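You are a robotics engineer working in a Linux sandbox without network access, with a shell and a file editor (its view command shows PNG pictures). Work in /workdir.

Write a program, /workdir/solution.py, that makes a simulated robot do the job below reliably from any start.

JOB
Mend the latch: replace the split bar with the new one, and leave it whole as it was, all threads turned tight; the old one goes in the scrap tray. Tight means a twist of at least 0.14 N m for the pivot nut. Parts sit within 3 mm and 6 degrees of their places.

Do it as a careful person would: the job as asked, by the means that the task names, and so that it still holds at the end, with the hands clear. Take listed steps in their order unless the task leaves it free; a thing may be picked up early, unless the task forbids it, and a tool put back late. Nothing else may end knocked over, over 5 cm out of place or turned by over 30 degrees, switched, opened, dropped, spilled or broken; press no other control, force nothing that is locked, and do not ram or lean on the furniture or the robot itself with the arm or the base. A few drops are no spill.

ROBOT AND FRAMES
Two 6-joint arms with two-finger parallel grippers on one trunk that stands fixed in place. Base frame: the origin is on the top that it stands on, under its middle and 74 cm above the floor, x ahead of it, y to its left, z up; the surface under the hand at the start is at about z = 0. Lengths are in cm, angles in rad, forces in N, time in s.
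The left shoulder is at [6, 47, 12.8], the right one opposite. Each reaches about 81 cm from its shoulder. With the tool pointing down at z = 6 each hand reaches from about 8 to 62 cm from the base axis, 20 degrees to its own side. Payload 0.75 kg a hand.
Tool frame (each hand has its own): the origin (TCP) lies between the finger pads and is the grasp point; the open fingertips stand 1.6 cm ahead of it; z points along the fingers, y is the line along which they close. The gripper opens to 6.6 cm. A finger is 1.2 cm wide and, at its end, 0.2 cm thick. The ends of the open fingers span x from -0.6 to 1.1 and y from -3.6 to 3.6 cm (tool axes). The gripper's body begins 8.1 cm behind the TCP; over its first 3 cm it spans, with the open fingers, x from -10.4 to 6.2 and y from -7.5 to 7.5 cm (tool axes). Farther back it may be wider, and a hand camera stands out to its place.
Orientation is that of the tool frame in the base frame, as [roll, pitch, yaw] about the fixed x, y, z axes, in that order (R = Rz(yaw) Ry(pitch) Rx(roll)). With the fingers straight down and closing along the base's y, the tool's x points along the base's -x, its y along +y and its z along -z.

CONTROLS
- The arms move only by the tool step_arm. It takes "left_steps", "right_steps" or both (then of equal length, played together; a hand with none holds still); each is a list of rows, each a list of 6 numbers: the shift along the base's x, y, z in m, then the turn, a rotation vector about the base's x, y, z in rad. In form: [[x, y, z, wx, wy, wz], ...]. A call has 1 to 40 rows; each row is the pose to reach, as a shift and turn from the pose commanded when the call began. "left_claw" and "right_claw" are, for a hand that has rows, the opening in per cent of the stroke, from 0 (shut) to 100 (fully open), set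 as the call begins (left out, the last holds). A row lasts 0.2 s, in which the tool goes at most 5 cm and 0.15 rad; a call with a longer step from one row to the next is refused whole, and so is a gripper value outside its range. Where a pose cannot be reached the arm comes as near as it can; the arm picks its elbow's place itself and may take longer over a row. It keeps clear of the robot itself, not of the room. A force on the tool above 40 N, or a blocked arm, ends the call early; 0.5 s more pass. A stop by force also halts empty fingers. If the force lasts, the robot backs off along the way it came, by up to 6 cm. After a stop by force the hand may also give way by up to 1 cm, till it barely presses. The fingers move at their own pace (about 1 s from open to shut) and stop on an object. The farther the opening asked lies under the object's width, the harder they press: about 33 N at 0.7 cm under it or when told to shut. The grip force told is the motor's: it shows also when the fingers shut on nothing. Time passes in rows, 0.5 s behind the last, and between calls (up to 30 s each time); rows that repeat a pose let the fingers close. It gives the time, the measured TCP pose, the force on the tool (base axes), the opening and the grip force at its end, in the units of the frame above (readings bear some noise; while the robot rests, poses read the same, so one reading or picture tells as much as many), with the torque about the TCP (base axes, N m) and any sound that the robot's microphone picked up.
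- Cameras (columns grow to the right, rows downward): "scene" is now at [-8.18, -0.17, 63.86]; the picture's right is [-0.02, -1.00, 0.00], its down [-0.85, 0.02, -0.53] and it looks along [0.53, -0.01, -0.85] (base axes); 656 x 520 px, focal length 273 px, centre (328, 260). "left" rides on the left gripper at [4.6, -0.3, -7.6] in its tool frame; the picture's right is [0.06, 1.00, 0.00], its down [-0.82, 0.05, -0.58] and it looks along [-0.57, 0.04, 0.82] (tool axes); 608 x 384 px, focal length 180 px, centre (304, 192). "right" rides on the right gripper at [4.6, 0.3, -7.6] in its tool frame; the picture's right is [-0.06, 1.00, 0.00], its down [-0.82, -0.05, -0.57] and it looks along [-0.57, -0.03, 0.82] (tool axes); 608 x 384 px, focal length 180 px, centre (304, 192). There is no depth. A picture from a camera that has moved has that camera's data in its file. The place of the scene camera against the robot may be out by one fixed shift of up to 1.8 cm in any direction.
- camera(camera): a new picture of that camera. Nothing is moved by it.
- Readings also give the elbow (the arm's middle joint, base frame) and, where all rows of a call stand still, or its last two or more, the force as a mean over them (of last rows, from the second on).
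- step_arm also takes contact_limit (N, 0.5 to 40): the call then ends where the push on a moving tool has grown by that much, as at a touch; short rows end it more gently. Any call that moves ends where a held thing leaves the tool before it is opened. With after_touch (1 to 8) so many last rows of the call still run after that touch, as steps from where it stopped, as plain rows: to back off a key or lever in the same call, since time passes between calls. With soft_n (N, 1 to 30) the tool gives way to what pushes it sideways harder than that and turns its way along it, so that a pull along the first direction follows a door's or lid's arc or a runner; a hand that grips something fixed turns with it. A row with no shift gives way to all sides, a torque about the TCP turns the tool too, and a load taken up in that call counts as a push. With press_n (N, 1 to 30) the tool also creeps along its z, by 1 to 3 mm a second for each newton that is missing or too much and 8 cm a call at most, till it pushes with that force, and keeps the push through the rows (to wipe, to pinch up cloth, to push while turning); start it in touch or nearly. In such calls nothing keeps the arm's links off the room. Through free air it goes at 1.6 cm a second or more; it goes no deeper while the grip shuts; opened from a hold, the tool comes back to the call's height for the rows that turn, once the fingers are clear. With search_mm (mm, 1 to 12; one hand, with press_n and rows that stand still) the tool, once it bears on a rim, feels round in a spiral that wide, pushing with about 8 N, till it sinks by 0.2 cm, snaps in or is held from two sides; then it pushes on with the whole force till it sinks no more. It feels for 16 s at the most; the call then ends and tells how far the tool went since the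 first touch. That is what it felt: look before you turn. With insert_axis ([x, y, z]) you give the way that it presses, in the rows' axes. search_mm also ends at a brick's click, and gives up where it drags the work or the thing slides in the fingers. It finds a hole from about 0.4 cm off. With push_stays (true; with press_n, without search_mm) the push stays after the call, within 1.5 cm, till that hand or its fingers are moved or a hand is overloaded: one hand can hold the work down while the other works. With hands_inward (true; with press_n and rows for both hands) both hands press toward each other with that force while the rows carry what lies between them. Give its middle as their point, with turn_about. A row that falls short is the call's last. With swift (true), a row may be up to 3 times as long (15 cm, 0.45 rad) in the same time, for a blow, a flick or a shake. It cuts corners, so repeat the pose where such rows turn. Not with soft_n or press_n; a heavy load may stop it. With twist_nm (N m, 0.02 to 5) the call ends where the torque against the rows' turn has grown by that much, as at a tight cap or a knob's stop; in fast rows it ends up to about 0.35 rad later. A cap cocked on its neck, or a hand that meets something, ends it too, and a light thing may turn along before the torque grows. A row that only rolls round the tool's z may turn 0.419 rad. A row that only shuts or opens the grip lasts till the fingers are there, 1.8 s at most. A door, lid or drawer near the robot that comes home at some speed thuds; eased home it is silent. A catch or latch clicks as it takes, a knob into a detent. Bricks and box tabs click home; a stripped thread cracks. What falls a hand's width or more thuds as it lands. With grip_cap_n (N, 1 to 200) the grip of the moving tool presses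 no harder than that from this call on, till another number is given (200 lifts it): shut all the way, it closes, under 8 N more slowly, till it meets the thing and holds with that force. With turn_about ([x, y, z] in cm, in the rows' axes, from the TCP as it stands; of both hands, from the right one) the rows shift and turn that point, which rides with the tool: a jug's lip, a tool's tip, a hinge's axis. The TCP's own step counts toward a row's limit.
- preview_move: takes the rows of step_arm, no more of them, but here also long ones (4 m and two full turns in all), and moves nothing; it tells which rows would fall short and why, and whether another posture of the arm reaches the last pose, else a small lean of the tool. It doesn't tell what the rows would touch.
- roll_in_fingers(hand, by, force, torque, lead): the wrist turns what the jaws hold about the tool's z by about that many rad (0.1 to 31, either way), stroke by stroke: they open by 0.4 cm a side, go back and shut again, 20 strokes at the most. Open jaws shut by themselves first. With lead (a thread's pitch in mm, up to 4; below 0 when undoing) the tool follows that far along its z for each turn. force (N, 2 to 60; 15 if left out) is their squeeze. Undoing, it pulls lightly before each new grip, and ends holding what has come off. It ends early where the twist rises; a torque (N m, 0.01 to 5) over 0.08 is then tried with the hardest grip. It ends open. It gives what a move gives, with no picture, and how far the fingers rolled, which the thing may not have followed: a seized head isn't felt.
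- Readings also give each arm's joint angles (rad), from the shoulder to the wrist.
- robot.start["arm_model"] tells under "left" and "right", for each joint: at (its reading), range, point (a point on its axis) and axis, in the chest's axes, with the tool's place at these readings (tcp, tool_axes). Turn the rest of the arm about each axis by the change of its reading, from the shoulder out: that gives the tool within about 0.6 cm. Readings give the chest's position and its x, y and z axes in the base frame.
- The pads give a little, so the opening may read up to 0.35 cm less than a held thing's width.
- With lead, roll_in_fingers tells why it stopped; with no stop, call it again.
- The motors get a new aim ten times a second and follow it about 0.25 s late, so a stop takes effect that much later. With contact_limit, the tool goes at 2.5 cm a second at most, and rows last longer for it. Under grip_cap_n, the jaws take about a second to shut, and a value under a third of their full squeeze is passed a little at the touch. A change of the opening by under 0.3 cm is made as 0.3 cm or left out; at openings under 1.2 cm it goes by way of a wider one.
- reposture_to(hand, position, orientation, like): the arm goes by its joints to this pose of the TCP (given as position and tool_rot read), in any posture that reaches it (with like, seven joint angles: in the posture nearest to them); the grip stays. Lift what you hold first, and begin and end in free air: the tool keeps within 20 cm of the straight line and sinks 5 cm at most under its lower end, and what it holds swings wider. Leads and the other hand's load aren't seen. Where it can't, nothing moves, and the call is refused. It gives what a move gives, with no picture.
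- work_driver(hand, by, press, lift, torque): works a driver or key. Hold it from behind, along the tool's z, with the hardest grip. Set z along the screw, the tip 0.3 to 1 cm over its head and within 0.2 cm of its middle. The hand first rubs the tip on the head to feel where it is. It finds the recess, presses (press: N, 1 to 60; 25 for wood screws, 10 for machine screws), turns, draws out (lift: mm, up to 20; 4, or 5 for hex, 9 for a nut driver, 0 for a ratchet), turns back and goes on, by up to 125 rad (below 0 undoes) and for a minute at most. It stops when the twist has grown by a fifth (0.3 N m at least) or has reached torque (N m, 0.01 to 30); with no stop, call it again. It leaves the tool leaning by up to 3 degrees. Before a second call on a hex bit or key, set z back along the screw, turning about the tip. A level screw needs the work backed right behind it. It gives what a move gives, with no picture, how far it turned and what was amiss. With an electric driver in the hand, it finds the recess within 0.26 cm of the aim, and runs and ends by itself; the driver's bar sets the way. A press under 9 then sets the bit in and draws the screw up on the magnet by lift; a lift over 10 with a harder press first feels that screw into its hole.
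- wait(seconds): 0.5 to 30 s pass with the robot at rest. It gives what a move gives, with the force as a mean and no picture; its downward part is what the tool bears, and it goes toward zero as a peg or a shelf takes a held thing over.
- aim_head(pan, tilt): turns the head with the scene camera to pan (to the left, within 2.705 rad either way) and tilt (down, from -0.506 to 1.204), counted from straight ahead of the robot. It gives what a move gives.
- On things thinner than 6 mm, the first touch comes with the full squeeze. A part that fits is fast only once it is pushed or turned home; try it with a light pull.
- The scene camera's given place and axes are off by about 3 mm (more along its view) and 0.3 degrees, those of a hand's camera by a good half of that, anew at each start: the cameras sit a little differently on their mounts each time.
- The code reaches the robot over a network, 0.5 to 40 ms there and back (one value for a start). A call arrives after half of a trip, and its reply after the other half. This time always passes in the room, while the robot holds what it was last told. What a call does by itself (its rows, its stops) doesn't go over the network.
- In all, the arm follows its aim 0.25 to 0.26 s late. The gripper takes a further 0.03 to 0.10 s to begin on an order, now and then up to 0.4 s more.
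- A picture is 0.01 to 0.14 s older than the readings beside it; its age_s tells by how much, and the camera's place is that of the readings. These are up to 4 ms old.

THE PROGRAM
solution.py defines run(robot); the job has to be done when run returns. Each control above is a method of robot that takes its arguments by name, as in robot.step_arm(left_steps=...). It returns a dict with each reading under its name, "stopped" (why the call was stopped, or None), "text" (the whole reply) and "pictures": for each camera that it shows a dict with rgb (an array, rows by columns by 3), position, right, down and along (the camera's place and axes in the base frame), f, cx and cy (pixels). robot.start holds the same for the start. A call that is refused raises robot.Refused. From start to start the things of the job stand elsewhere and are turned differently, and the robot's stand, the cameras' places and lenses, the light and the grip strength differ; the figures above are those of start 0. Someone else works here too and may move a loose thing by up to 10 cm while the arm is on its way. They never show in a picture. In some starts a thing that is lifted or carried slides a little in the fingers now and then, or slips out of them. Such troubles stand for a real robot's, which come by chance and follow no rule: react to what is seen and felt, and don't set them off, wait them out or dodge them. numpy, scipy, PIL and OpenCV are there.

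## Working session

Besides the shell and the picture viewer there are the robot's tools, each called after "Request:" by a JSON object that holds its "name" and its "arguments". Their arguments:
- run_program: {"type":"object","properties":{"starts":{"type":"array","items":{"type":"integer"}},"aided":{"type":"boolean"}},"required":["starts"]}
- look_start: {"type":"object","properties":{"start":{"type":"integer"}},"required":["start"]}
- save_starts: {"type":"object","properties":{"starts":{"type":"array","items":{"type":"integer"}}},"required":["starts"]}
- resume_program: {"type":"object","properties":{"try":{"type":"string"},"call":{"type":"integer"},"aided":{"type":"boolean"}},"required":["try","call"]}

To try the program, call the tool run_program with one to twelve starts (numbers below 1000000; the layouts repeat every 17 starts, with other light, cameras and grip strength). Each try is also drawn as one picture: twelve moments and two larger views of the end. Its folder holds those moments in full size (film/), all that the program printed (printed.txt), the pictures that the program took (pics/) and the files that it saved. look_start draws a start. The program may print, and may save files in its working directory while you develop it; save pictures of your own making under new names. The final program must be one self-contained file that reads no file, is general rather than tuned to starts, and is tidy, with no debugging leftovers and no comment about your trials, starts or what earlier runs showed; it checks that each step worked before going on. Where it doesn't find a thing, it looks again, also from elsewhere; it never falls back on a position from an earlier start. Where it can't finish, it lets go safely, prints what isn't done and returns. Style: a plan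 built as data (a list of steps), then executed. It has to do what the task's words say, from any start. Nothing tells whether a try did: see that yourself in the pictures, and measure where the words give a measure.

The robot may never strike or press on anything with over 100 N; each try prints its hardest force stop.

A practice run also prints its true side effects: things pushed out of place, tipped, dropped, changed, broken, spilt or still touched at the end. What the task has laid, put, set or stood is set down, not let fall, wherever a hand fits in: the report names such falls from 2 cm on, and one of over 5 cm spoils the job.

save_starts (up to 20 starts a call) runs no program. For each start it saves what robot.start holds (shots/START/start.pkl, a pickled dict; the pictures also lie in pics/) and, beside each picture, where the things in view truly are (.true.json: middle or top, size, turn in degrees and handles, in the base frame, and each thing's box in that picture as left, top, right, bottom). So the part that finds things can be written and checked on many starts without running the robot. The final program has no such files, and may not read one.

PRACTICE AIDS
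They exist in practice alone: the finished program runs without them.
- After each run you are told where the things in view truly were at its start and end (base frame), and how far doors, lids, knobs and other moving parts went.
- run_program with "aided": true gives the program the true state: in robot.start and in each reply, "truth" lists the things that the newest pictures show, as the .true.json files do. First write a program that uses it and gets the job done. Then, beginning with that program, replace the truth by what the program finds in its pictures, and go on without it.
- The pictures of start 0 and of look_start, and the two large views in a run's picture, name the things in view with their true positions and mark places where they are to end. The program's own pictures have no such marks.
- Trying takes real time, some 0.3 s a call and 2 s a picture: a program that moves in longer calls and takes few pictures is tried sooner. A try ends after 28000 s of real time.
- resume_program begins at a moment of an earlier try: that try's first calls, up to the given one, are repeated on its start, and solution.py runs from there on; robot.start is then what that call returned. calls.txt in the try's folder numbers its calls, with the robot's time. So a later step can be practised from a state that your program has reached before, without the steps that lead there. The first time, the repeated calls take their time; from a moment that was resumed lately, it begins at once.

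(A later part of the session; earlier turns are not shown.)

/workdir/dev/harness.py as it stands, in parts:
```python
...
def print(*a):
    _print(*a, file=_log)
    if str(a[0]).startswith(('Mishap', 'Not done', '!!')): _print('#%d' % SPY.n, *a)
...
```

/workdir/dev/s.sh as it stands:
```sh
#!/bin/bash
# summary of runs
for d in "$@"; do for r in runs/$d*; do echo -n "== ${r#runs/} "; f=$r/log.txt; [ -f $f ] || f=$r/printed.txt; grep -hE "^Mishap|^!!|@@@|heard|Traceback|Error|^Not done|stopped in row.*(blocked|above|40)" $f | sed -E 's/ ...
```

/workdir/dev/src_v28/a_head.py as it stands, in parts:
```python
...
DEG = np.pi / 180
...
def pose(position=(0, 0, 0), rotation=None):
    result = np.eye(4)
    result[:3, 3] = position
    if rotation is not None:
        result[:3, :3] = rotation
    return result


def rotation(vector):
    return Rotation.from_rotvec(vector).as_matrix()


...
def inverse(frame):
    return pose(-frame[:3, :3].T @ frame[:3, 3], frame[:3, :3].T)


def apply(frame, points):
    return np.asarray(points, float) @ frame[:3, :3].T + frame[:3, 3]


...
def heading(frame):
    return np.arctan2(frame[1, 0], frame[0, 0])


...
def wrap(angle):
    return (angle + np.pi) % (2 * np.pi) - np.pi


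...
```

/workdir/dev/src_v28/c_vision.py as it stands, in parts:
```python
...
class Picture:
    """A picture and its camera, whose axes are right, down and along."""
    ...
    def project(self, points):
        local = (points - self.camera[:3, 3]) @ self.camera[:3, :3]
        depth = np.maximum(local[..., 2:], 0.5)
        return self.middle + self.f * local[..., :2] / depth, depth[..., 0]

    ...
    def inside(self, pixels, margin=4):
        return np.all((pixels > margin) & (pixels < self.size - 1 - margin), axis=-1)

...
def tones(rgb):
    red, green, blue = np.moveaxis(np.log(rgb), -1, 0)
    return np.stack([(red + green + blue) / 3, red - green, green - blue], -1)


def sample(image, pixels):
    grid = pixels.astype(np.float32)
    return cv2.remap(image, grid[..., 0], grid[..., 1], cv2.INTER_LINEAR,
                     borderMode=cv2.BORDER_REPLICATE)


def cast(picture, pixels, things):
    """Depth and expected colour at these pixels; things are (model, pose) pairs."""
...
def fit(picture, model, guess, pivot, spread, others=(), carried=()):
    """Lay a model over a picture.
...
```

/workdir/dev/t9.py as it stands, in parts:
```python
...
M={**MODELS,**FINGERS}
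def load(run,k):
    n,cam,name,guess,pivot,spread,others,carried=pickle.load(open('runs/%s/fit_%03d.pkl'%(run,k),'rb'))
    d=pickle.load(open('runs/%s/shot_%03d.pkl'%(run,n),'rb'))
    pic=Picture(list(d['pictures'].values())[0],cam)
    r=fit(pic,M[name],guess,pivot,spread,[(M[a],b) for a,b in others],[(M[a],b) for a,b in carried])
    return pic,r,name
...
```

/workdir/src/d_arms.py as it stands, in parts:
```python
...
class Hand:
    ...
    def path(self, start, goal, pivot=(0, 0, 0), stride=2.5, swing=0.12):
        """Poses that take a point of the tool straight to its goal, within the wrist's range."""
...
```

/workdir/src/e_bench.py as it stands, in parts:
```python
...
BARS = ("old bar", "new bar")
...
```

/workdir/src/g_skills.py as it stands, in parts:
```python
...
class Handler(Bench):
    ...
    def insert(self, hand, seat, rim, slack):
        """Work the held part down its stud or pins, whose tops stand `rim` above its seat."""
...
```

```bash
cd /workdir && ls runs | tail -15; dev/s.sh 030_start32; dev/l.py 030_start32 135 190 "split bar,tray" 200
```

```text
029_start36
029_start38
029_start39
030_start20
030_start32
030_start37
030_start40
030_start41
030_start42
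030_start43
030_start44
030_start45
030_start46
030_start47
030_start50
== 030_start32 [0 #8] [1 #88] #96 pop' [2 #105] !! old bar went [15.   2.8  2. ] -> [17.8 -2.   2. ] tilt 0 M: old bar has moved !! old bar went [17.8 -2.   2. ] -> [18.6 -3.5  2. ] tilt 0 M: old bar does not lie in the tray M: old bar is not where it was M: old bar is not in sight M: old bar is not in sight M: old bar is not in sight [3 #210] [4 #253] #285 snap' [5 #289] [6 #302] [7 #327] [8 #384] [9 #390] 
#135 r t240 1x[0 0 0 0 0 0.] {claw: 0.0} p [16.43,-0.3,1.6] r [3.138,0.012,2.199] F [-0.1,2.4,9.6] w 2.7
#136 r t244 13x[0.11 0.51 8.37 0.03 -0.01 0.] {'contact_limit': 20} p [16.47,-0.38,7.89] r [-3.133,0.022,2.198] F [0.1,0.8,-3.4] w 2.7
#137 camera right split bar[18.8,-3.4,8.3] y-51.0 t1 tray[36.7,-22.0,1.5] y-90.0 t0
   fit59 board sup 0.72 ext 54 at [36.81 18.87 0.15] yaw -1.3 tilt 0.8
   fit60 old bar sup 0.85 ext 100 at [17.11 -1.1 6.37] yaw -144.3 tilt 2.3
   fit61 old bar sup 0.85 ext 100 at [17.09 -1.07 6.41] yaw -144.4 tilt 2.3
#138 r t250 17x[18.47 -20.63 0.63 0 -0.02 0.95] p [34.58,-20.63,9.29] r [3.129,-0.028,-3.142] F [-1.2,0.0,-3.9] w 2.7
#139 camera right split bar[38.7,-20.2,9.7] y3.0 t3 tray[36.7,-22.0,1.5] y-90.0 t0
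   fit63 tray sup 0.99 ext 73 at [35.7 -20.75 0.01] yaw 90.2 tilt 0.2
#140 camera right split bar[38.7,-20.2,9.7] y3.0 t3 tray[36.7,-22.0,1.5] y-90.0 t0
   fit65 old bar sup 0.84 ext 99 at [34.56 -19. 7.66] yaw -87.1 tilt 2.6
   fit66 old bar sup 0.84 ext 99 at [34.54 -19. 7.67] yaw -87.1 tilt 2.6
#141 r t252 3x[1.01 -1.72 -4.77 -0.05 0 -0.06] p [35.78,-22.0,5.6] r [-3.129,-0.002,3.103] F [-0.6,-0.3,2.0] w 2.7
#142 r t253 2x[-0.06 -0.27 -0.49 -0.02 0.01 -0.01] p [35.73,-22.33,5.0] r [-3.107,-0.012,3.094] F [-0.8,0.0,1.0] w 2.7
#143 r t255 9x[-0.05 0.02 -3.93 0 0 -0.] {'contact_limit': 8} p [35.93,-22.26,2.89] r [-3.112,-0.005,3.095] F [1.3,1.5,2.0] w 2.7 ["stopped in row 7 : the force on the tool changed by as much as was a
#144 r t256 5x[-0.49 -0.21 -2.27 -0.01 0.02 -0.] {'contact_limit': 8} p [35.85,-22.3,2.93] r [-3.11,-0.008,3.094] F [-0.5,-0.2,0.6] w 2.7 ["stopped in row 2 : the force on the tool changed by as much 
#145 r t258 5x[-0.41 -0.17 -2.31 -0.01 0.02 -0.] {'contact_limit': 8} p [35.75,-22.38,2.9] r [-3.106,-0.014,3.095] F [1.4,0.9,2.2] w 2.7 ["stopped in row 3 : the force on the tool changed by as much a
#146 r t259 1x[0 0 0 0 0 0.] {claw: 65.15} p [35.79,-22.43,2.91] r [-3.103,-0.012,3.097] F [-0.4,-0.4,0.2] w 4.32
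#147 r t260 4x[0.15 0.2 5.61 0.01 -0.01 0.] p [35.74,-22.43,7.69] r [-3.1,-0.017,3.093] F [0.1,-0.3,-3.6] w 4.32
#148 camera right split bar[39.7,-22.1,3.8] y0.0 t6 tray[36.7,-22.0,1.5] y-90.0 t0
   fit69 old bar sup 0.49 ext 61 at [36.18 -20.71 0.45] yaw -88.8 tilt 0.1
   fit70 old bar sup 0.80 ext 111 at [35.83 -20.83 1.63] yaw -89.4 tilt 5.3
   fit71 old bar sup 0.00 ext 0 at [61.7 -7.1 0.] yaw -72.0 tilt 0.0
   fit72 old bar sup 0.00 ext 0 at [61.7 -7.1 0.] yaw 108.0 tilt 0.0
   fit73 old bar sup 0.00 ext 0 at [52.7 -35.9 0.] yaw 54.0 tilt 0.0
   fit74 old bar sup 0.00 ext 0 at [50.84 -34.62 1.62] yaw 54.0 tilt 6.9
   fit75 old bar sup 0.00 ext 0 at [52.7 -35.9 0.] yaw -126.0 tilt 0.0
   fit76 old bar sup 0.00 ext 0 at [50.84 -34.62 1.62] yaw -126.0 tilt 6.9
   fit77 old bar sup 0.00 ext 0 at [61.7 10.45 0.] yaw 168.0 tilt 0.0
   fit78 old bar sup 0.00 ext 0 at [61.7 10.45 0.] yaw -12.0 tilt 0.0
Mishap: the old bar does not lie in the tray
#149 r t265 3x[-0.1 -0.03 3.38 0 0 -0.] p [35.73,-22.4,11.16] r [-3.101,-0.016,3.091] F [0.9,-0.5,-3.6] w 4.32
#150 r t267 5x[-0.66 0.04 -2.84 -0.01 -0.1 0.] {claw: 65.15} p [35.36,-22.16,9.54] r [-3.119,0.105,3.096] F [0.6,-0.2,2.8] w 4.32
#151 camera right split bar[39.7,-22.1,3.8] y0.0 t6 tray[36.7,-22.0,1.5] y-90.0 t0
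   fit80 board sup 0.78 ext 188 at [36.54 19.33 0.28] yaw 0.2 tilt 0.5
   fit81 old bar sup 0.80 ext 99 at [35.8 -20.83 1.63] yaw -89.5 tilt 5.4
   fit82 old bar sup 0.80 ext 101 at [35.81 -20.84 1.65] yaw -89.5 tilt 5.8
#152 r t269 3x[0.2 -0.36 -2.61 0.01 0 -0.01] p [35.42,-22.19,6.93] r [-3.123,0.103,3.096] F [0.7,0.5,2.2] w 4.32
#153 camera right split bar[39.7,-22.1,3.8] y0.0 t6 tray[36.7,-22.0,1.5] y-90.0 t0
   fit83 board sup 0.64 ext 91 at [36.71 19.26 0.18] yaw -0.1 tilt 0.4
   fit84 board sup 0.66 ext 93 at [36.98 19.25 0.32] yaw -0.6 tilt 0.7
   fit85 old bar sup 0.83 ext 104 at [35.82 -20.76 1.64] yaw -89.2 tilt 5.5
   fit86 old bar sup 0.83 ext 105 at [35.83 -20.78 1.65] yaw -89.3 tilt 5.9
#154 r t273 10x[-0.06 -0.08 -4.54 0.01 0 -0.] {'contact_limit': 12} p [35.33,-22.3,2.36] r [-3.129,0.107,3.096] F [0.4,1.3,2.4] w 4.32
#155 r t274 1x[0 0 0 0 0 0.] {claw: 0.0} p [35.3,-22.32,2.25] r [-3.131,0.107,3.096] F [0.8,1.3,4.1] w 2.7
#156 r t278 10x[0.26 0.3 6.3 0.02 -0.02 0.01] {'contact_limit': 20} p [35.31,-22.4,7.38] r [-3.13,0.103,3.089] F [0.1,-0.5,-5.4] w 2.7
#157 camera right split bar[39.7,-22.2,8.9] y0.0 t6 tray[36.7,-22.0,1.5] y-90.0 t0
   fit87 board sup 0.69 ext 136 at [36.47 19.4 -0.09] yaw 0.4 tilt 0.1
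   fit88 board sup 0.69 ext 136 at [36.46 19.41 -0.09] yaw 0.4 tilt 0.1
   fit89 old bar sup 0.77 ext 90 at [35.9 -20.89 6.69] yaw -89.7 tilt 5.7
   fit90 old bar sup 0.77 ext 88 at [35.8 -20.9 6.75] yaw -89.8 tilt 6.0
#158 r t279 2x[0.01 -0.18 -0.4 0 0.11 -0.] {'contact_limit': 20} p [35.34,-22.44,7.85] r [-3.14,0.009,3.082] F [-4.9,-3.7,-0.9] w 2.7
#159 camera right split bar[39.9,-22.2,8.9] y0.0 t1 tray[36.7,-22.0,1.5] y-90.0 t0
   fit91 board sup 0.77 ext 158 at [36.48 19.24 -0.22] yaw 0.3 tilt 0.5
   fit92 board sup 0.76 ext 158 at [36.46 19.23 -0.23] yaw 0.4 tilt 0.5
   fit93 old bar sup 0.82 ext 97 at [35.71 -20.96 7.09] yaw -90.3 tilt 0.7
   fit94 old bar sup 0.82 ext 96 at [35.7 -20.96 7.09] yaw -90.3 tilt 0.8
#160 r t287 22x[-19.92 20.53 -0.15 -0.04 0.01 2.28] p [15.95,-2.31,7.44] r [3.119,-0.023,-0.922] F [-2.2,-6.9,-0.7] w 2.7
#161 camera right split bar[12.7,1.5,8.5] y130.0 t1 tray[36.7,-22.0,1.5] y-90.0 t0
   fit95 board sup 0.70 ext 60 at [37.29 18.72 0.55] yaw -0.5 tilt 0.7
   fit96 board sup 0.55 ext 58 at [36.11 19.81 1.6] yaw 1.7 tilt 1.9
   fit97 old bar sup 0.61 ext 82 at [13.73 0.2 6.26] yaw 40.9 tilt 0.6
   fit98 old bar sup 0.61 ext 82 at [13.73 0.2 6.25] yaw 40.9 tilt 0.4
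#162 r t288 3x[0.56 -0.71 -3.75 -0.01 0 -0.02] p [16.08,-2.61,4.14] r [3.126,-0.028,-0.925] F [0.4,-0.9,1.8] w 2.7
#163 r t290 9x[0.05 0.18 -3.89 0 0 -0.01] {'contact_limit': 8} p [16.27,-2.49,1.61] r [3.128,-0.024,-0.932] F [0.9,1.6,2.7] w 2.7 ["stopped in row 8 : the force on the tool changed by as much as was a
#164 r t292 4x[-0.4 -0.16 -1.98 -0.02 0 -0.] {'contact_limit': 8} p [16.34,-2.43,1.63] r [3.133,-0.021,-0.93] F [0.4,-0.4,-1.4] w 2.7 ["stopped in row 3 : the force on the tool changed by as much as w
#165 r t293 4x[-0.49 -0.22 -2. -0.02 0.01 -0.01] {'contact_limit': 8} p [16.34,-2.45,1.62] r [3.133,-0.023,-0.93] F [-0.6,1.6,0.1] w 2.7 ["stopped in row 2 : the force on the tool changed by as much a
#166 r t294 1x[0 0 0 0 0 0.] {claw: 65.15} p [16.32,-2.42,1.63] r [3.136,-0.025,-0.929] F [0.4,1.2,-0.2] w 4.32
#167 r t295 4x[-0.01 0.21 5.7 0.01 0 0.] p [16.18,-2.52,6.4] r [3.122,-0.028,-0.928] F [-0.2,1.0,-2.5] w 4.32
#168 camera right split bar[13.0,1.3,2.0] y130.0 t0 tray[36.7,-22.0,1.5] y-90.0 t0
   fit99 board sup 0.77 ext 57 at [36.34 19.18 -0.06] yaw 0.5 tilt 0.8
   fit101 old bar sup 0.59 ext 90 at [14.4 0 -0.29] yaw 40.1 tilt 0.1
   fit102 old bar sup 0.73 ext 99 at [13.07 1.57 -0.34] yaw 40.1 tilt 1.6
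   fit103 old bar sup 0.73 ext 100 at [11.97 2.9 -0.64] yaw -139.9 tilt 1.2
   fit104 old bar sup 0.72 ext 97 at [12.01 2.85 -0.63] yaw 40.1 tilt 1.0
   fit105 old bar sup 0.05 ext 2 at [4.32 34.72 -0.07] yaw -179.7 tilt 0.1
   fit106 old bar sup 0.03 ext 1 at [3.83 34.66 0.] yaw 0.1 tilt 0.1
   fit107 old bar sup 0.70 ext 95 at [14.73 -0.35 -0.5] yaw 40.1 tilt 1.0
   fit108 old bar sup 0.50 ext 83 at [15.34 -1.12 -0.51] yaw -139.9 tilt 0.7
Mishap: the old bar is not where it was
#169 r t300 4x[0 -0.02 5.42 0 0 -0.] p [16.3,-2.23,11.8] r [3.123,-0.026,-0.929] F [-0.5,0.8,-3.7] w 4.32
#170 r t304 11x[-0.5 2.99 8.23 0.01 0 -0.88] {claw: 100.0} p [16.16,0.89,21.03] r [-3.117,-0.014,-1.801] F [-1.5,-9.8,-4.5] w 6.6
#171 camera right split bar[13.0,1.3,2.0] y130.0 t0 tray[36.7,-22.0,1.5] y-90.0 t0
   fit109 board sup 0.76 ext 183 at [37.23 19.3 0.13] yaw -0.5 tilt 1.0
   fit110 board sup 0.76 ext 184 at [37.29 19.29 0.04] yaw -0.6 tilt 1.2
   fit111 old bar sup 0.56 ext 107 at [15.71 -1.92 -0.05] yaw 40.0 tilt 0.3
   fit112 old bar sup 0.55 ext 106 at [16.04 -2.32 -0.05] yaw -140.0 tilt 0.3
   fit113 old bar sup 0.56 ext 78 at [20.85 -8.06 -0.01] yaw 40.0 tilt 0.1
   fit114 old bar sup 0.52 ext 79 at [20.59 -7.77 1.57] yaw 39.9 tilt 7.6
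   fit115 old bar sup 0.52 ext 82 at [19.89 -6.93 1.37] yaw 39.9 tilt 7.5
   fit116 old bar sup 0.62 ext 91 at [19.01 -5.87 -0.03] yaw -140.0 tilt 0.5
   fit117 old bar sup 0.56 ext 89 at [19.08 -5.97 1.15] yaw -140.1 tilt 7.5
   fit118 old bar sup 0.56 ext 56 at [19.86 -6.99 1.25] yaw -140.4 tilt 7.4
   fit119 old bar sup 0.82 ext 132 at [11.94 2.56 -0.05] yaw -140.0 tilt 0.1
   fit120 old bar sup 0.83 ext 130 at [11.94 2.56 -0.04] yaw 40.0 tilt 0.2
#172 r t313 11x[-2.34 -0.86 -13.84 -0.04 0 0.86] {claw: 65.15} p [13.78,0.06,7.66] r [-3.136,-0.032,-0.951] F [0.6,0.2,3.0] w 4.29
#173 camera right split bar[13.0,1.3,2.0] y130.0 t0 tray[36.7,-22.0,1.5] y-90.0 t0
   fit121 board sup 0.74 ext 53 at [36.51 19.25 0.04] yaw 0.0 tilt 0.5
   fit122 board sup 0.73 ext 52 at [36.28 19.04 0.14] yaw 0.2 tilt 1.1
   fit123 old bar sup 0.72 ext 95 at [12.39 2.19 -0.2] yaw 40.7 tilt 0.2
   fit124 old bar sup 0.72 ext 95 at [12.29 2.31 -0.3] yaw 40.7 tilt 0.3
   fit125 old bar sup 0.51 ext 86 at [8.49 6.73 -0.32] yaw 40.7 tilt 0.3
   fit126 old bar sup 0.55 ext 88 at [8.9 6.24 -0.33] yaw -139.3 tilt 0.5
   fit127 old bar sup 0.73 ext 96 at [12.96 1.53 -0.13] yaw 40.7 tilt 2.2
   fit128 old bar sup 0.71 ext 95 at [12.46 2.1 -0.24] yaw -139.3 tilt 0.4
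   fit129 old bar sup 0.39 ext 55 at [4.76 11.06 -0.32] yaw 40.7 tilt 0.2
   fit130 old bar sup 0.39 ext 56 at [4.76 11.07 -0.29] yaw -139.3 tilt 0.4
#174 r t319 2x[0.82 -0.61 -2.56 0 0.01 0.01] p [14.17,-0.5,5.1] r [3.136,-0.031,-0.932] F [-1.5,0.6,1.5] w 4.29
#175 r t320 2x[0.06 0.73 1.43 0.03 0 0.] p [14.17,-0.09,5.61] r [3.138,-0.021,-0.922] F [-1.1,-3.7,-1.4] w 4.29
#176 camera right split bar[13.0,1.3,2.0] y130.0 t0 tray[36.7,-22.0,1.5] y-90.0 t0
   fit131 board sup 0.71 ext 24 at [36.56 19.36 -0.05] yaw 0.4 tilt 0.4
   fit132 board sup 0.73 ext 24 at [36.56 19.38 -0.05] yaw 0.5 tilt 0.4
   fit133 old bar sup 0.71 ext 96 at [12.29 2.26 -0.3] yaw 40.7 tilt 0.2
   fit134 old bar sup 0.70 ext 95 at [12.23 2.33 -0.32] yaw 40.7 tilt 0.4
   fit135 old bar sup 0.61 ext 91 at [10.94 3.81 -0.33] yaw -139.3 tilt 0.6
   fit136 old bar sup 0.55 ext 86 at [10.08 4.83 -0.35] yaw 40.7 tilt 0.5
   fit137 old bar sup 0.29 ext 13 at [30.3 6.88 0.27] yaw 179.9 tilt 1.6
   fit138 old bar sup 0.30 ext 14 at [30.3 6.88 0.27] yaw -0.2 tilt 1.6
   fit139 old bar sup 0.00 ext 0 at [3.65 37.9 0.] yaw -168.0 tilt 0.0
   fit140 old bar sup 0.00 ext 0 at [3.65 37.9 0.] yaw 12.0 tilt 0.0
#177 r t327 10x[-0.1 -0.61 -5.72 -0.02 0 -0.01] {'contact_limit': 12} p [14.12,-0.39,1.6] r [-3.142,-0.014,-0.923] F [0.4,-1.4,0.2] w 4.29 ["stopped in row 10 : the force on the tool changed by as muc
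#178 r t328 1x[0 0 0 0 0 0.] {claw: 0.0} p [14.17,-0.36,1.61] r [-3.138,-0.014,-0.923] F [0.1,0.8,0.7] w 2.7
#179 r t332 14x[0.03 0.15 8.47 0.01 0 -0.] {'contact_limit': 20} p [14.2,-0.29,8.92] r [3.136,-0.025,-0.927] F [1.1,2.7,-3.7] w 2.7
#180 camera right split bar[12.9,1.2,9.3] y130.0 t1 tray[36.7,-22.0,1.5] y-90.0 t0
   fit142 old bar sup 0.45 ext 64 at [12.05 2.12 6.83] yaw 40.5 tilt 1.5
   fit143 old bar sup 0.45 ext 63 at [12.25 1.87 6.88] yaw 40.5 tilt 1.2
Mishap: the old bar is not in sight
#181 r t334 2x[0.02 0.13 0.82 0 0 -0.] {'contact_limit': 20} p [14.22,-0.24,9.71] r [3.136,-0.026,-0.927] F [0.2,1.3,-5.1] w 2.7
#182 camera right split bar[12.9,1.2,10.1] y130.0 t1 tray[36.7,-22.0,1.5] y-90.0 t0
   fit144 board sup 0.71 ext 68 at [36.67 19.23 -0.07] yaw -0.1 tilt 0.4
   fit146 old bar sup 0.44 ext 63 at [12.03 2.16 7.46] yaw 40.7 tilt 1.8
   fit147 old bar sup 0.44 ext 62 at [12.25 1.88 7.51] yaw 40.7 tilt 1.5
Mishap: the old bar is not in sight
#183 camera right split bar[12.9,1.3,10.1] y130.0 t1 tray[36.7,-22.0,1.5] y-90.0 t0
   fit148 board sup 0.78 ext 75 at [36.58 19.23 -0.04] yaw 0.1 tilt 0.5
   fit150 old bar sup 0.44 ext 63 at [12.01 2.21 7.33] yaw 40.7 tilt 2.1
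   fit151 old bar sup 0.44 ext 62 at [12.33 1.83 7.38] yaw 40.7 tilt 1.8
Mishap: the old bar is not in sight
#184 camera right split bar[12.9,1.3,10.2] y130.0 t1 tray[36.7,-22.0,1.5] y-90.0 t0
   fit154 old bar sup 0.44 ext 63 at [12. 2.2 7.22] yaw 40.8 tilt 2.4
   fit155 old bar sup 0.44 ext 63 at [12.27 1.88 7.28] yaw 40.8 tilt 2.1
#185 r t342 19x[-0.05 -0.33 -10.01 -0.03 0 -0.] {'contact_limit': 10} p [14.11,-0.13,1.63] r [-3.141,-0.014,-0.925] F [-0.8,1.2,8.0] w 2.7
#186 r t342 1x[0 0 0 0 0 0.] {claw: 65.15} p [13.84,-0.29,1.63] r [3.135,-0.014,-0.924] F [-2.8,-1.4,7.8] w 4.23
#187 r t344 6x[0.05 0.3 10.67 0.01 0 0.] p [13.95,-0.07,10.59] r [3.126,-0.026,-0.923] F [-0.9,0.7,-3.1] w 4.32
#188 r t349 23x[11.55 -37.76 15.1 0.03 0 -2.3] p [25.7,-37.3,26.91] r [-3.115,0.004,3.07] F [-0.1,-0.4,-3.4] w 4.32
#189 l t353 15x[-11.47 -38.35 -5.37 -0.01 -0.08 -1.43] {claw: 100.0} p [13.3,-4.22,19.29] r [-3.119,0.039,1.749] F [-2.5,13.9,-4.5] w 6.57
#190 camera left split bar[12.8,1.4,2.0] y130.0 t0 tray[36.7,-22.0,1.5] y-90.0 t0
   fit156 board sup 0.73 ext 145 at [36.24 19.03 0.11] yaw 0.0 tilt 0.3
   fit157 board sup 0.73 ext 145 at [36.19 19.03 0.14] yaw -0.1 tilt 0.5
   fit158 old bar sup 0.77 ext 78 at [11.75 2.75 0.17] yaw -140.2 tilt 0.2
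   fit159 old bar sup 0.60 ext 72 at [11.72 2.79 0.17] yaw 39.8 tilt 0.3
   fit160 old bar sup 0.12 ext 6 at [11.57 -49.79 0.18] yaw -12.1 tilt 0.5
   fit161 old bar sup 0.13 ext 6 at [11.05 -50.26 0.37] yaw 167.0 tilt 1.5
   fit162 old bar sup 0.71 ext 45 at [6.81 8.66 0.09] yaw 39.9 tilt 0.2
   fit163 old bar sup 0.70 ext 45 at [6.81 8.66 0.09] yaw -140.1 tilt 0.2
```

```bash
cd /workdir && cat dev/harness.py; cat dev/show.py; cat dev/ed.py
```

```text
# ================= development harness (not part of the final program)
import pickle as _pk, time as _time, os as _os
np.set_printoptions(precision=2, suppress=True, linewidth=200)
_log = open('log.txt', 'w', buffering=1); _print = print
def print(*a):
    _print(*a, file=_log)
    if str(a[0]).startswith(('Mishap', 'Not done', '!!')): _print('#%d' % SPY.n, *a)
NAMES = {'split bar': 'old bar', 'new bar': 'new bar', 'latch staple': 'staple', 'pivot nut': 'nut', 'scrap tray': 'tray'}
BENCH_ = [None]; _seen = {}
def watch(truth):
    b = BENCH_[0]
    for t in truth:
        name = NAMES.get(t['name'])
        if not name or b is None: continue
        held = b.holder(name) is not None; c = np.array(t['centre']); old = _seen.get(name); _seen[name] = (c, held, t['tilt'])
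        if old and not held and not old[1] and (norm(c - old[0]) > 1.6 or abs(t['tilt'] - old[2]) > 8): print('!! %s went %s -> %s tilt %s' % (name, old[0], c, t['tilt']))
class Spy:
    def __init__(s, robot, start=None, n=0):
        s._r = robot; s.start = start or robot.start; s.Refused = robot.Refused; s.n = n; s.truth = []; s.last = dict(robot.start); s.shots = 0
    def __getattr__(s, name):
        f = getattr(s._r, name)
        def call(**kw):
            rep = f(**kw); s.n += 1
            s.last.update({k: v for k, v in rep.items() if k != 'pictures'})
            if name == 'camera':
                s.truth = rep.get('truth', []); s.shots += 1; watch(s.truth)
                tr = ' '.join('%s%s y%s t%s' % (t['name'].split()[-1] if 'bar' not in t['name'] else t['name'], t['centre'], t['yaw'], t.get('tilt')) for t in s.truth if t['name'] in ('split bar', 'new bar', 'latch staple', 'pivot nut', 'scrap tray'))
                print('#%d camera %s %s' % (s.n, kw['camera'], tr))
                d = dict(s.last); d['pictures'] = rep['pictures']; d['truth'] = s.truth
                if KEEP: _pk.dump(d, open('shot_%03d.pkl' % s.n, 'wb'))
                return rep
            h = 'left' if 'left_steps' in kw or kw.get('hand') == 'left' else 'right'
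            rows = kw.get(h + '_steps')
            extra = {k: v for k, v in kw.items() if not k.endswith('_steps')}
            txt = [l for l in rep['text'].split('\n') if not l.startswith(('t:', 'left_', 'right_', 'chest', 'head ', 'left joints', 'right joints'))]
            print('#%d %s t%.0f' % (s.n, h[0] if name == 'step_arm' else name, rep.get('t', 0)), ('%dx%s' % (len(rows), np.array(rows[-1]) * (100, 100, 100, 1, 1, 1))) if rows else '', extra or '',
                  'p', rep.get(h + '_position'), 'r', rep.get(h + '_tool_rot'), 'F', rep.get(h + '_wrist_force'), 'T', rep.get(h + '_ft_torque'), 'w', rep.get(h + '_width'), [t[:330] for t in txt] or '')
            return rep
        return call
KEEP = True
SPY = None
_fit = fit
def _draw(pic, r, sc=1.5):
    im = cv2.resize(np.clip(pic.rgb[..., ::-1] - 6, 0, 255).astype('u1'), None, fx=sc, fy=sc, interpolation=cv2.INTER_CUBIC)
    if hasattr(r, 'debug'):
        o, px, dist, st, miss = r.debug
        for p, n, d, s, m in zip(px, o.normal, dist, st, miss):
            q = (p + n * (d - m) + .5) * sc - .5
            cv2.circle(im, tuple((q * 16).astype(int)), 16, (0, 255, 0) if s > .5 and abs(m) < 1 else ((0, 0, 255) if s <= .5 else (255, 0, 255)), -1, cv2.LINE_AA, 4)
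    return im
_count = [0]
def fit(picture, model, guess, pivot, spread, others=(), carried=(), **kw):
    r = _fit(picture, model, guess, pivot, spread, others, carried, **kw)
    name = [k for k, m in MODELS.items() if m is model][0]
    _count[0] += 1
    c = r.pose @ middle(name) if name != 'board' else r.pose
    print('     fit%d %s sup %.2f ext %.0f at %s yaw %.1f tilt %.1f change %s %s' % (_count[0], name, r.support, r.extent, c[:3, 3], heading(c) / DEG, tilt(c) / DEG, getattr(r, 'change', np.zeros(6))[:3], getattr(r, 'change', np.zeros(6))[3:] / DEG))
    if KEEP:
        cv2.imwrite('fit_%03d.jpg' % _count[0], _draw(picture, r))
        mn = lambda things: [([k for k, m in {**MODELS, **FINGERS}.items() if m is t][0], p) for t, p in things]
        _pk.dump((SPY.n, picture.camera, name, guess, pivot, spread, mn(others), mn(carried)), open('fit_%03d.pkl' % _count[0], 'wb'))
    return r
def save_state(b, tag):
    st = dict(start={k: v for k, v in SPY.start.items()}, last=dict(SPY.last), n=SPY.n, bench={k: v for k, v in b.__dict__.items() if k not in ('robot', 'hands', 'router')},
              hands=[{k: v for k, v in h.__dict__.items() if k != 'robot'} for h in b.hands])
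    _pk.dump(st, open('state_%03d.pkl' % SPY.n, 'wb')); print('=== state', SPY.n, tag)
def open_bench(robot, state=None):
    global SPY
    if state is None:
        SPY = Spy(robot); return Mender(SPY)
    st = _pk.loads(state)
    SPY = Spy(robot, st['start'], st['n']); SPY.last = st['last']
    b = Mender(SPY); b.__dict__.update(st['bench'])
    for h, d in zip(b.hands, st['hands']): h.__dict__.update(d)
    return b

def run_plan(robot, state=None, first=0, last=99):
    import traceback
    b = open_bench(robot, state)
    t0 = _time.time(); BENCH_[0] = b
    for number, (title, action, arguments) in list(enumerate(PLAN))[first:last]:
        ok = carry_out(b, action, arguments)
        print('@@@ step', number, title, 'OK' if ok else 'FAILED', 'calls', SPY.n, 'real %.0f s' % (_time.time() - t0))
        if not ok:
            succeeds(b, Mender.recover, True); print('Not done', title)
            return
        save_state(b, 'after step %d' % number)
    _print('ALL DONE', [h.heard for h in b.hands])
"""show.py run k [k...]: redo saved fits with the current source and draw them to v/a.png"""
import sys; sys.path.insert(0,'dev')
from t9 import *
import os
if os.environ.get('PATCH'): exec(os.environ['PATCH']); M.update(MODELS)
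def drawfit(pic, r, sc=1.5):
    im = cv2.resize(np.clip(pic.rgb[..., ::-1] - 6, 0, 255).astype('u1'), None, fx=sc, fy=sc, interpolation=cv2.INTER_CUBIC)
    if hasattr(r, 'debug'):
        o, px, dist, st, miss = r.debug
        for p, n, d, s, m in zip(px, o.normal, dist, st, miss):
            q = (p + n * (d - m) + .5) * sc - .5
            cv2.circle(im, tuple((q * 16).astype(int)), 18, (0, 255, 0) if s > .5 and abs(m) < 1.3 else ((0, 0, 255) if s <= .5 else (255, 0, 255)), -1, cv2.LINE_AA, 4)
    return im
if __name__=='__main__':
    ims=[]
    for k in sys.argv[2:]:
        pic,r,name=load(sys.argv[1],int(k)); im=drawfit(pic,r,1.3)
        cv2.putText(im,'%s %s sup %.2f ext %.0f'%(k,name,r.support,r.extent),(5,18),0,0.6,(0,255,255),1); ims.append(im)
    mont(ims,'v/a.png',2,1)
def sub(f,a,b,n=1):
    f='/workdir/'+f
    s=open(f).read(); assert s.count(a)>=1,(f,a); assert n==0 or s.count(a)==n,(s.count(a),a); open(f,'w').write(s.replace(a,b))
def between(f,a,b,new):
    f='/workdir/'+f
    s=open(f).read(); i=s.index(a); j=s.index(b,i+1) if b else len(s); open(f,'w').write(s[:i]+new+s[j:])
A='src/a_head.py'; B='src/b_models.py'; C='src/c_vision.py'; D='src/d_arms.py'; E='src/e_bench.py'; F='src/f_routes.py'; G='src/g_skills.py'; H='src/h_plan.py'
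```

```bash
cd /workdir && dev/l.py 030_start32 105 135 "split bar,tray" 170 | grep -v "^#[0-9]* [lr] " | head -90; python3 dev/show.py 030_start32 119 120 142 60
```

```text
#105 camera left split bar[37.7,6.0,4.2] y-90.0 t0 tray[36.7,-22.0,1.5] y-90.0 t0
   fit29 staple sup 0.93 ext 105 at [31. 6.4 2.21] yaw -90.2 tilt 0.0
@@@ step 2 pull the staple off and lay it aside OK calls 105 real 162 s
#107 camera left split bar[37.7,6.0,4.2] y-90.0 t0 tray[36.7,-22.0,1.5] y-90.0 t0
#109 camera left split bar[37.7,6.0,4.2] y-90.0 t0 tray[36.7,-22.0,1.5] y-90.0 t0
#112 camera left split bar[37.7,6.0,4.2] y-90.0 t0 tray[36.7,-22.0,1.5] y-90.0 t0
   fit33 old bar sup 0.74 ext 84 at [36.63 7.18 2.06] yaw 0.2 tilt 0.3
   fit34 old bar sup 0.74 ext 84 at [36.63 7.19 2.07] yaw 0.2 tilt 0.1
#114 camera left split bar[38.7,6.1,4.2] y-85.0 t0 tray[36.7,-22.0,1.5] y-90.0 t0
   fit36 old bar sup 0.81 ext 93 at [37.68 7.28 2.09] yaw 5.3 tilt 0.2
   fit37 old bar sup 0.80 ext 93 at [37.68 7.28 2.1] yaw 5.3 tilt 0.2
#116 camera left split bar[38.8,6.2,8.6] y-84.0 t1 tray[36.7,-22.0,1.5] y-90.0 t0
   fit39 old bar sup 0.84 ext 97 at [37.71 7.44 6.46] yaw 6.1 tilt 0.8
   fit40 old bar sup 0.83 ext 97 at [37.71 7.45 6.47] yaw 6.1 tilt 0.9
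#118 camera left split bar[15.7,2.9,9.7] y-50.0 t2 tray[36.7,-22.0,1.5] y-90.0 t0
   fit43 old bar sup 0.93 ext 109 at [14.23 4.06 7.32] yaw 40.2 tilt 0.5
#124 camera left split bar[15.0,2.8,2.0] y-51.0 t0 tray[36.7,-22.0,1.5] y-90.0 t0
   fit45 old bar sup 0.89 ext 104 at [13.65 4.07 0.13] yaw 39.8 tilt 0.2
!! old bar went [15. 2.8 2.] -> [17.8 -2. 2.] tilt 0
#127 camera right split bar[17.8,-2.0,2.0] y-51.0 t0 tray[36.7,-22.0,1.5] y-90.0 t0
   fit46 board sup 0.65 ext 42 at [38.03 17. 0.69] yaw -2.1 tilt 2.5
   fit47 old bar sup 0.42 ext 78 at [13.42 3.83 0.1] yaw 35.8 tilt 0.8
   fit48 old bar sup 0.49 ext 84 at [13.6 3.4 0.18] yaw 35.7 tilt 5.0
   fit49 old bar sup 0.85 ext 109 at [15.89 0.41 0.19] yaw -144.2 tilt 1.2
   fit50 old bar sup 0.54 ext 88 at [15.33 1.18 0.17] yaw 35.8 tilt 1.0
   fit51 old bar sup 0.20 ext 13 at [48.16 -61.42 0.38] yaw 89.0 tilt 1.3
   fit52 old bar sup 0.21 ext 13 at [48.16 -61.42 0.38] yaw -91.0 tilt 1.3
   fit53 old bar sup 0.24 ext 10 at [54.85 -61.53 0.48] yaw -90.7 tilt 1.0
   fit54 old bar sup 0.24 ext 11 at [54.84 -61.54 0.49] yaw 89.3 tilt 1.1
Mishap: the old bar has moved
!! old bar went [17.8 -2. 2.] -> [18.6 -3.5 2.] tilt 0
#130 camera right split bar[18.6,-3.5,2.0] y-51.0 t0 tray[36.7,-22.0,1.5] y-90.0 t0
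   fit56 old bar sup 0.86 ext 107 at [16.89 -1.26 0.25] yaw -144.2 tilt 1.3
#133 camera right split bar[18.6,-3.5,2.0] y-51.0 t0 tray[36.7,-22.0,1.5] y-90.0 t0
   fit58 old bar sup 0.86 ext 108 at [16.92 -1.14 0.15] yaw -144.0 tilt 1.3
```

View /workdir/v/a.png

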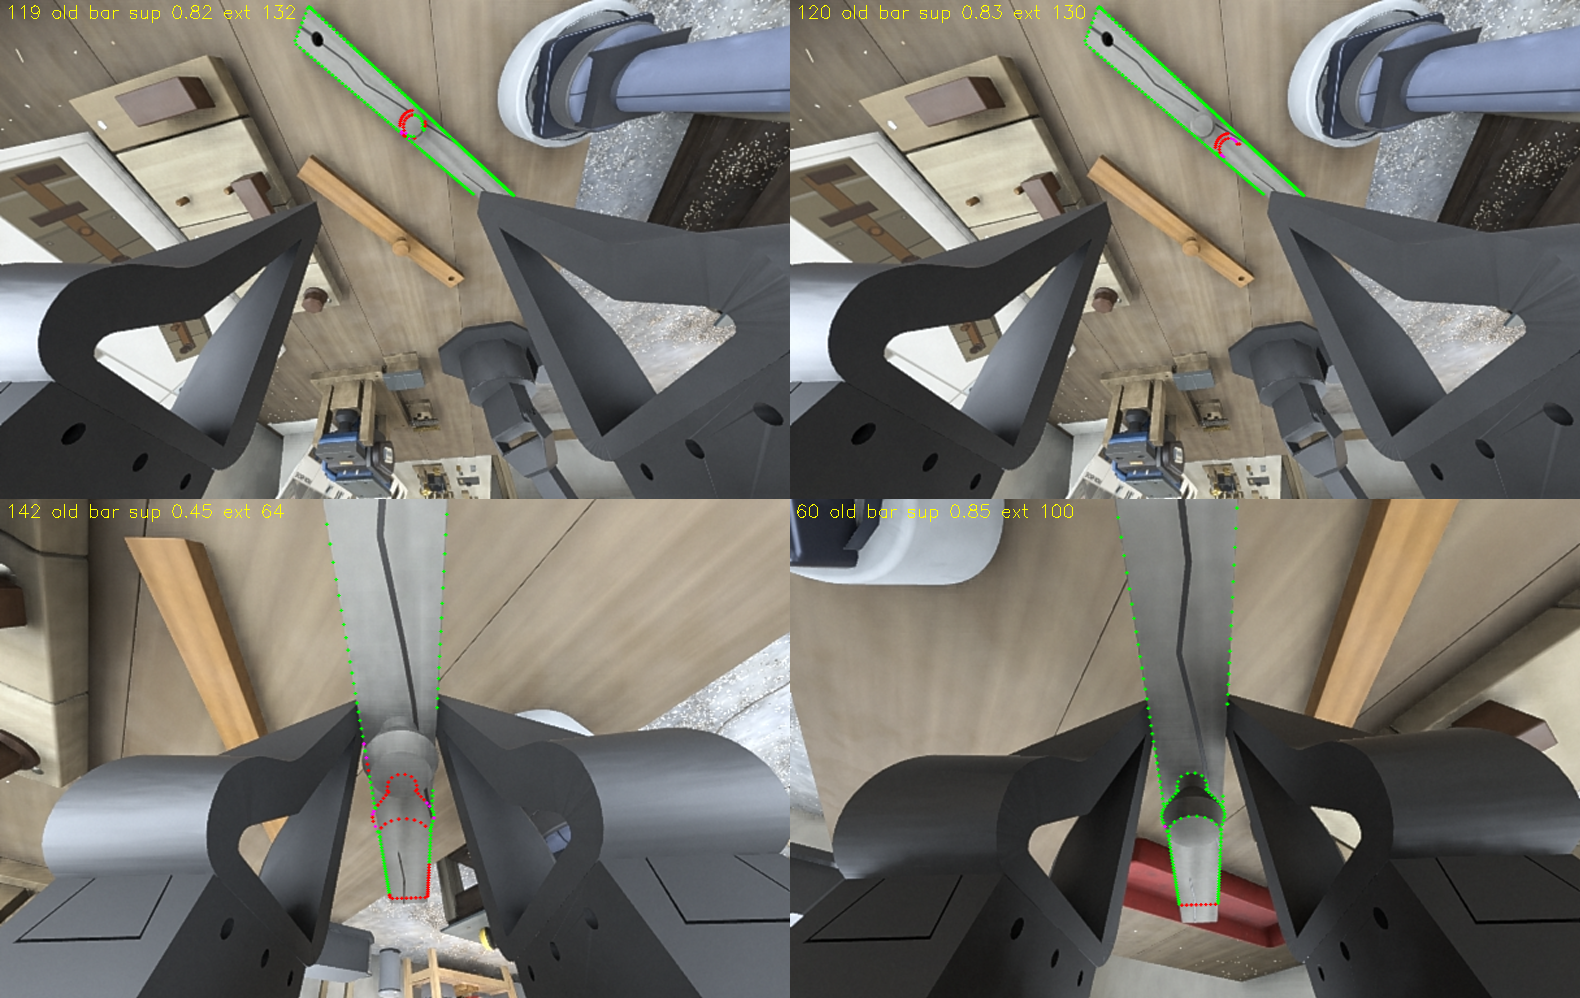

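```bash
cd /workdir && cat dev/t9.py; for r in runs/030_* runs/029_*; do echo -n "$r: "; awk '/@@@ step 0/{exit} /fit[0-9]+ new bar/{printf "%s/%s(%s) ", $5,$7,$0~/yaw/?gensub(/.*yaw ([^ ]+).*/,"\\1","g"):""}' $r/log.txt 2>/dev/null || sed -n '1,/@@@ step 0/p' $r/log.txt | grep "new bar sup" | sed -E 's/.*sup ([0-9.]+) ext ([0-9]+).*yaw ([^ ]+).*/\1,\2,\3/' | tr '\n' ' '; echo; done
```

```text
import sys,pickle,glob,cv2,numpy as np
src='\n'.join(open(f).read() for f in sorted(glob.glob('/workdir/src/*.py'))); exec(src)
sys.path.insert(0,'dev'); from mont import mont
M={**MODELS,**FINGERS}
def load(run,k):
    n,cam,name,guess,pivot,spread,others,carried=pickle.load(open('runs/%s/fit_%03d.pkl'%(run,k),'rb'))
    d=pickle.load(open('runs/%s/shot_%03d.pkl'%(run,n),'rb'))
    pic=Picture(list(d['pictures'].values())[0],cam)
    r=fit(pic,M[name],guess,pivot,spread,[(M[a],b) for a,b in others],[(M[a],b) for a,b in carried])
    return pic,r,name
def draw(pic,circles,centre,half=24,sc=12):
    c=np.rint(pic.project(np.array(centre))[0]).astype(int); x0,y0=c-half
    rgb=np.pad(np.clip(pic.rgb[...,::-1]-6,0,255).astype('u1'),((50,50),(50,50),(0,0)))
    im=cv2.resize(rgb[y0+50:y0+50+2*half,x0+50:x0+50+2*half],None,fx=sc,fy=sc,interpolation=cv2.INTER_CUBIC)
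    for P,x,y,z,r,col in circles:
        a=np.linspace(0,2*np.pi,25)
        for q in pic.project(apply(P,np.c_[x+r*np.cos(a),y+r*np.sin(a),0*a+z]))[0]:
            cv2.circle(im,tuple(np.rint((q-(x0,y0)+.5)*sc-.5).astype(int)),2,col,-1)
    return im
if __name__=='__main__':
    ims=[]
    G,R,B=(0,255,0),(0,0,255),(255,0,0)
    for k in (1,2):
        pic,r,_=load('014_start1',k); P=r.pose
        ims.append(draw(pic,[(P,0,0,2.2,.4,G),(P,0,0,3.6,.4,R),(P,0,0,4.7,.4,B)],apply(P,(0,0,3.4))))
    pic,r,_=load('014_start1',3); P=r.pose
    ims.append(draw(pic,[(P,3.72,-16,2.2,.36,G),(P,3.72,-16,3.35,.36,R)],apply(P,(3.72,-16,3))))
    for run,k in (('012_start1',12),('012_start1',14),('012_start1',16),('016_start1',8),('015_start1',6),('015_start1',8)):
        pic,r,_=load(run,k); P=r.pose
        Bd=pickle.load(open('runs/012_start1/state_134.pkl','rb'))['bench']['places']['board']
        ims.append(draw(pic,[(P,0,0,1.48,.5,G),(P,0,0,0,.5,R),(Bd,0,0,4.7,.4,B)],apply(P,(0,0,1.4))))
    mont(ims,'v/a.png',3,1)
runs/030_start20: 0.99/88(138.0) 0.80/78(-42.0) 
runs/030_start32: 0.94/89(35.6) 0.80/81(-144.4) 
runs/030_start37: 0.97/85(137.8) 0.80/75(-42.2) 
runs/030_start40: 0.95/92(57.6) 0.83/84(-122.4) 
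runs/030_start41: 0.97/82(-178.2) 0.81/75(1.8) 
runs/030_start42: 0.97/71(23.2) 0.85/66(-156.8) 
runs/030_start43: 0.86/57(88.1) 0.79/54(-91.9) 
runs/030_start44: 0.87/65(34.3) 0.79/61(-145.7) 
runs/030_start45: 0.97/51(90.6) 0.83/45(91.0) 0.84/45(-89.5) 0.71/41(-88.9) 
runs/030_start46: 0.95/88(32.3) 0.83/80(-147.8) 
runs/030_start47: 0.85/74(141.3) 0.77/69(-38.7) 
runs/030_start50: 0.85/63(-142.3) 0.78/58(37.7) 0.45/40(-142.2) 0.56/47(37.8) 0.44/41(37.5) 0.45/42(-142.5) 
runs/029_start13: 0.91/63(140.3) 0.80/59(-39.7) 
runs/029_start20: 0.99/88(138.0) 0.80/78(-42.0) 
runs/029_start24: 0.99/81(-177.8) 0.81/73(2.2) 
runs/029_start29: 0.94/75(32.0) 0.85/71(-148.0) 
runs/029_start31: 0.95/81(158.9) 0.81/73(-21.0) 
runs/029_start32: 0.92/89(35.6) 0.79/81(-144.4) 
runs/029_start33: 0.85/64(-141.6) 0.76/60(38.4) 0.43/44(39.0) 0.44/45(-141.0) 0.47/42(-141.8) 0.49/45(-142.7) 0.57/51(38.3) 0.53/50(37.4) 
runs/029_start34: 0.84/50(-85.7) 0.72/55(-84.2) 0.70/55(-84.0) 0.76/46(94.4) 0.71/54(95.8) 0.69/54(96.0) 0.46/31(94.6) 0.52/43(94.5) 0.42/28(-85.3) 0.47/38(-85.5) 0.41/35(-85.5) 0.45/43(-84.2) 0.40/35(94.5) 0.44/43(95.7) 
runs/029_start35: 0.95/90(158.3) 0.86/84(-21.7) 
runs/029_start36: 0.98/79(178.3) 0.82/71(-1.7) 
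runs/029_start38: 0.97/90(5.3) 0.82/81(-174.8) 
runs/029_start39: 0.95/75(14.2) 0.85/70(-165.8) 
```

```bash
cd /workdir && cat > dev/hole.py <<'EOF'
import sys,re; sys.path.insert(0,'dev')
from t9 import *
def shade(pic, place, model, others):
    a=np.arange(12)*np.pi/6
    ring=np.c_[np.cos(a),np.sin(a),0*a]
    pts=apply(place,np.vstack([ring*0.15,ring*0.4,ring*1.0])+(0,0,1.48))
    px,depth=pic.project(pts)
    if not pic.inside(px).all() or depth.min()<1: return None
    if (cast(pic,px,others+[(model,place)])[0]<depth-0.3).any(): return None
    b=tones(sample(pic.smooth,px[None]))[0,:,0]
    return np.median(b[24:])-np.sort(b[:24])[3], np.ptp(px[24:],axis=0).min()
rows=[]
for run in sorted(glob.glob('runs/'+sys.argv[1]+'*')):
    log=open(run+'/log.txt').read()
    for m in re.finditer(r'fit(\d+) (old bar|new bar) sup (\S+) ext (\S+) at \[([^]]*)\] yaw (\S+) tilt (\S+) change \[([^]]*)\] \[([^]]*)\]',log):
        k=int(m[1]); sup=float(m[3])
        if sup<0.72: continue
        n,cam,name,guess,pivot,spread,others,carried=pickle.load(open('%s/fit_%03d.pkl'%(run,k),'rb'))
        ch=np.r_[np.array(m[8].split(),float),np.array(m[9].split(),float)*DEG]
        place=pivot@pose(ch[:3],rotation(ch[3:]))@inverse(pivot)@guess
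        d=pickle.load(open('%s/shot_%03d.pkl'%(run,n),'rb'))
        tr=[t for t in d['truth'] if t['name']=={'old bar':'split bar'}.get(name,name)]
        if not tr: continue
        t=tr[0]
        if t['centre'][2]>3.5: continue
        camname=list(d['pictures'])[0]
        pic=Picture(d['pictures'][camname],cam)
        o=[(M[a],b) for a,b in others]
        right=abs(wrap(heading(place)-(t['yaw']+90)*DEG))<1
        s=shade(pic,place,M[name],o)
        if s: rows.append((name,camname=='scene',right,s[0],s[1],run[5:],k))
for name in BARS:
  for sc in (True,False):
    for right in (True,False):
        r=sorted([x for x in rows if x[:3]==(name,sc,right)],key=lambda x:x[3]*(1 if right else -1))
        print(name,'scene' if sc else 'hand','right' if right else 'reversed',len(r),[('%.2f'%x[3],'%.0fpx'%x[4],x[5],x[6]) for x in r[:5]], 'median %.2f'%np.median([x[3] for x in r] or [0]))
EOF
python3 dev/hole.py 030; python3 dev/hole.py 029; python3 dev/hole.py 028
```

```text
old bar scene right 0 [] median 0.00
old bar scene reversed 0 [] median 0.00
old bar hand right 56 [('0.58', '7px', '030_start41', 51), ('0.80', '9px', '030_start41', 56), ('0.82', '7px', '030_start46', 48), ('0.83', '9px', '030_start41', 64), ('0.84', '9px', '030_start41', 63)] median 1.09
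old bar hand reversed 11 [('0.08', '10px', '030_start32', 102), ('0.08', '9px', '030_start32', 104), ('0.08', '10px', '030_start32', 170), ('0.08', '11px', '030_start32', 123), ('0.07', '11px', '030_start32', 124)] median 0.07
new bar scene right 13 [('0.94', '8px', '030_start43', 8), ('1.13', '6px', '030_start50', 6), ('1.18', '7px', '030_start45', 5), ('1.26', '10px', '030_start32', 6), ('1.26', '8px', '030_start44', 6)] median 1.52
new bar scene reversed 12 [('0.02', '8px', '030_start32', 7), ('0.02', '7px', '030_start42', 7), ('0.01', '8px', '030_start41', 5), ('0.01', '8px', '030_start46', 7), ('0.01', '9px', '030_start40', 11)] median 0.01
new bar hand right 48 [('1.02', '14px', '030_start40', 67), ('1.60', '20px', '030_start47', 90), ('1.64', '31px', '030_start50', 60), ('1.64', '20px', '030_start47', 80), ('1.65', '20px', '030_start47', 82)] median 2.44
new bar hand reversed 8 [('0.02', '6px', '030_start41', 84), ('0.02', '6px', '030_start47', 92), ('0.02', '5px', '030_start47', 81), ('0.01', '7px', '030_start20', 87), ('0.01', '15px', '030_start40', 68)] median 0.01
old bar scene right 0 [] median 0.00
old bar scene reversed 0 [] median 0.00
old bar hand right 52 [('0.97', '12px', '029_start38', 59), ('1.03', '11px', '029_start38', 55), ('1.03', '9px', '029_start39', 45), ('1.04', '11px', '029_start29', 57), ('1.04', '12px', '029_start38', 49)] median 1.40
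old bar hand reversed 0 [] median 0.00
new bar scene right 13 [('0.03', '6px', '029_start34', 5), ('0.80', '5px', '029_start34', 4), ('1.01', '8px', '029_start39', 4), ('1.05', '8px', '029_start13', 10), ('1.08', '7px', '029_start36', 4)] median 1.19
new bar scene reversed 12 [('0.04', '7px', '029_start39', 5), ('0.03', '9px', '029_start38', 5), ('0.03', '8px', '029_start33', 7), ('0.03', '7px', '029_start34', 7), ('0.02', '8px', '029_start32', 7)] median 0.01
new bar hand right 48 [('1.12', '9px', '029_start34', 82), ('1.43', '11px', '029_start24', 72), ('1.53', '11px', '029_start24', 60), ('1.63', '11px', '029_start24', 63), ('1.64', '9px', '029_start34', 74)] median 2.24
new bar hand reversed 5 [('0.01', '6px', '029_start35', 72), ('0.01', '6px', '029_start35', 82), ('0.01', '6px', '029_start36', 83), ('0.01', '6px', '029_start36', 73), ('-0.00', '6px', '029_start34', 92)] median 0.01
old bar scene right 0 [] median 0.00
old bar scene reversed 0 [] median 0.00
old bar hand right 50 [('0.77', '11px', '028_start15', 55), ('0.82', '10px', '028_start15', 53), ('0.83', '10px', '028_start15', 52), ('0.88', '12px', '028_start15', 64), ('0.88', '12px', '028_start15', 66)] median 1.32
old bar hand reversed 1 [('0.05', '6px', '028_start28', 52)] median 0.05
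new bar scene right 14 [('0.97', '8px', '028_start13', 10), ('1.15', '8px', '028_start13', 89), ('1.21', '9px', '028_start6', 6), ('1.23', '8px', '028_start28', 5), ('1.24', '7px', '028_start28', 4)] median 1.34
new bar scene reversed 13 [('0.02', '7px', '028_start9', 9), ('0.02', '9px', '028_start12', 5), ('0.02', '7px', '028_start8', 7), ('0.02', '6px', '028_start14', 5), ('0.02', '10px', '028_start16', 20)] median 0.01
new bar hand right 77 [('0.82', '11px', '028_start9', 75), ('0.84', '12px', '028_start9', 71), ('0.87', '11px', '028_start9', 66), ('0.89', '11px', '028_start9', 65), ('1.36', '11px', '028_start9', 85)] median 2.46
new bar hand reversed 7 [('0.01', '6px', '028_start20', 140), ('0.01', '6px', '028_start20', 61), ('0.01', '6px', '028_start20', 114), ('0.01', '6px', '028_start20', 165), ('0.01', '6px', '028_start20', 87)] median 0.01
```

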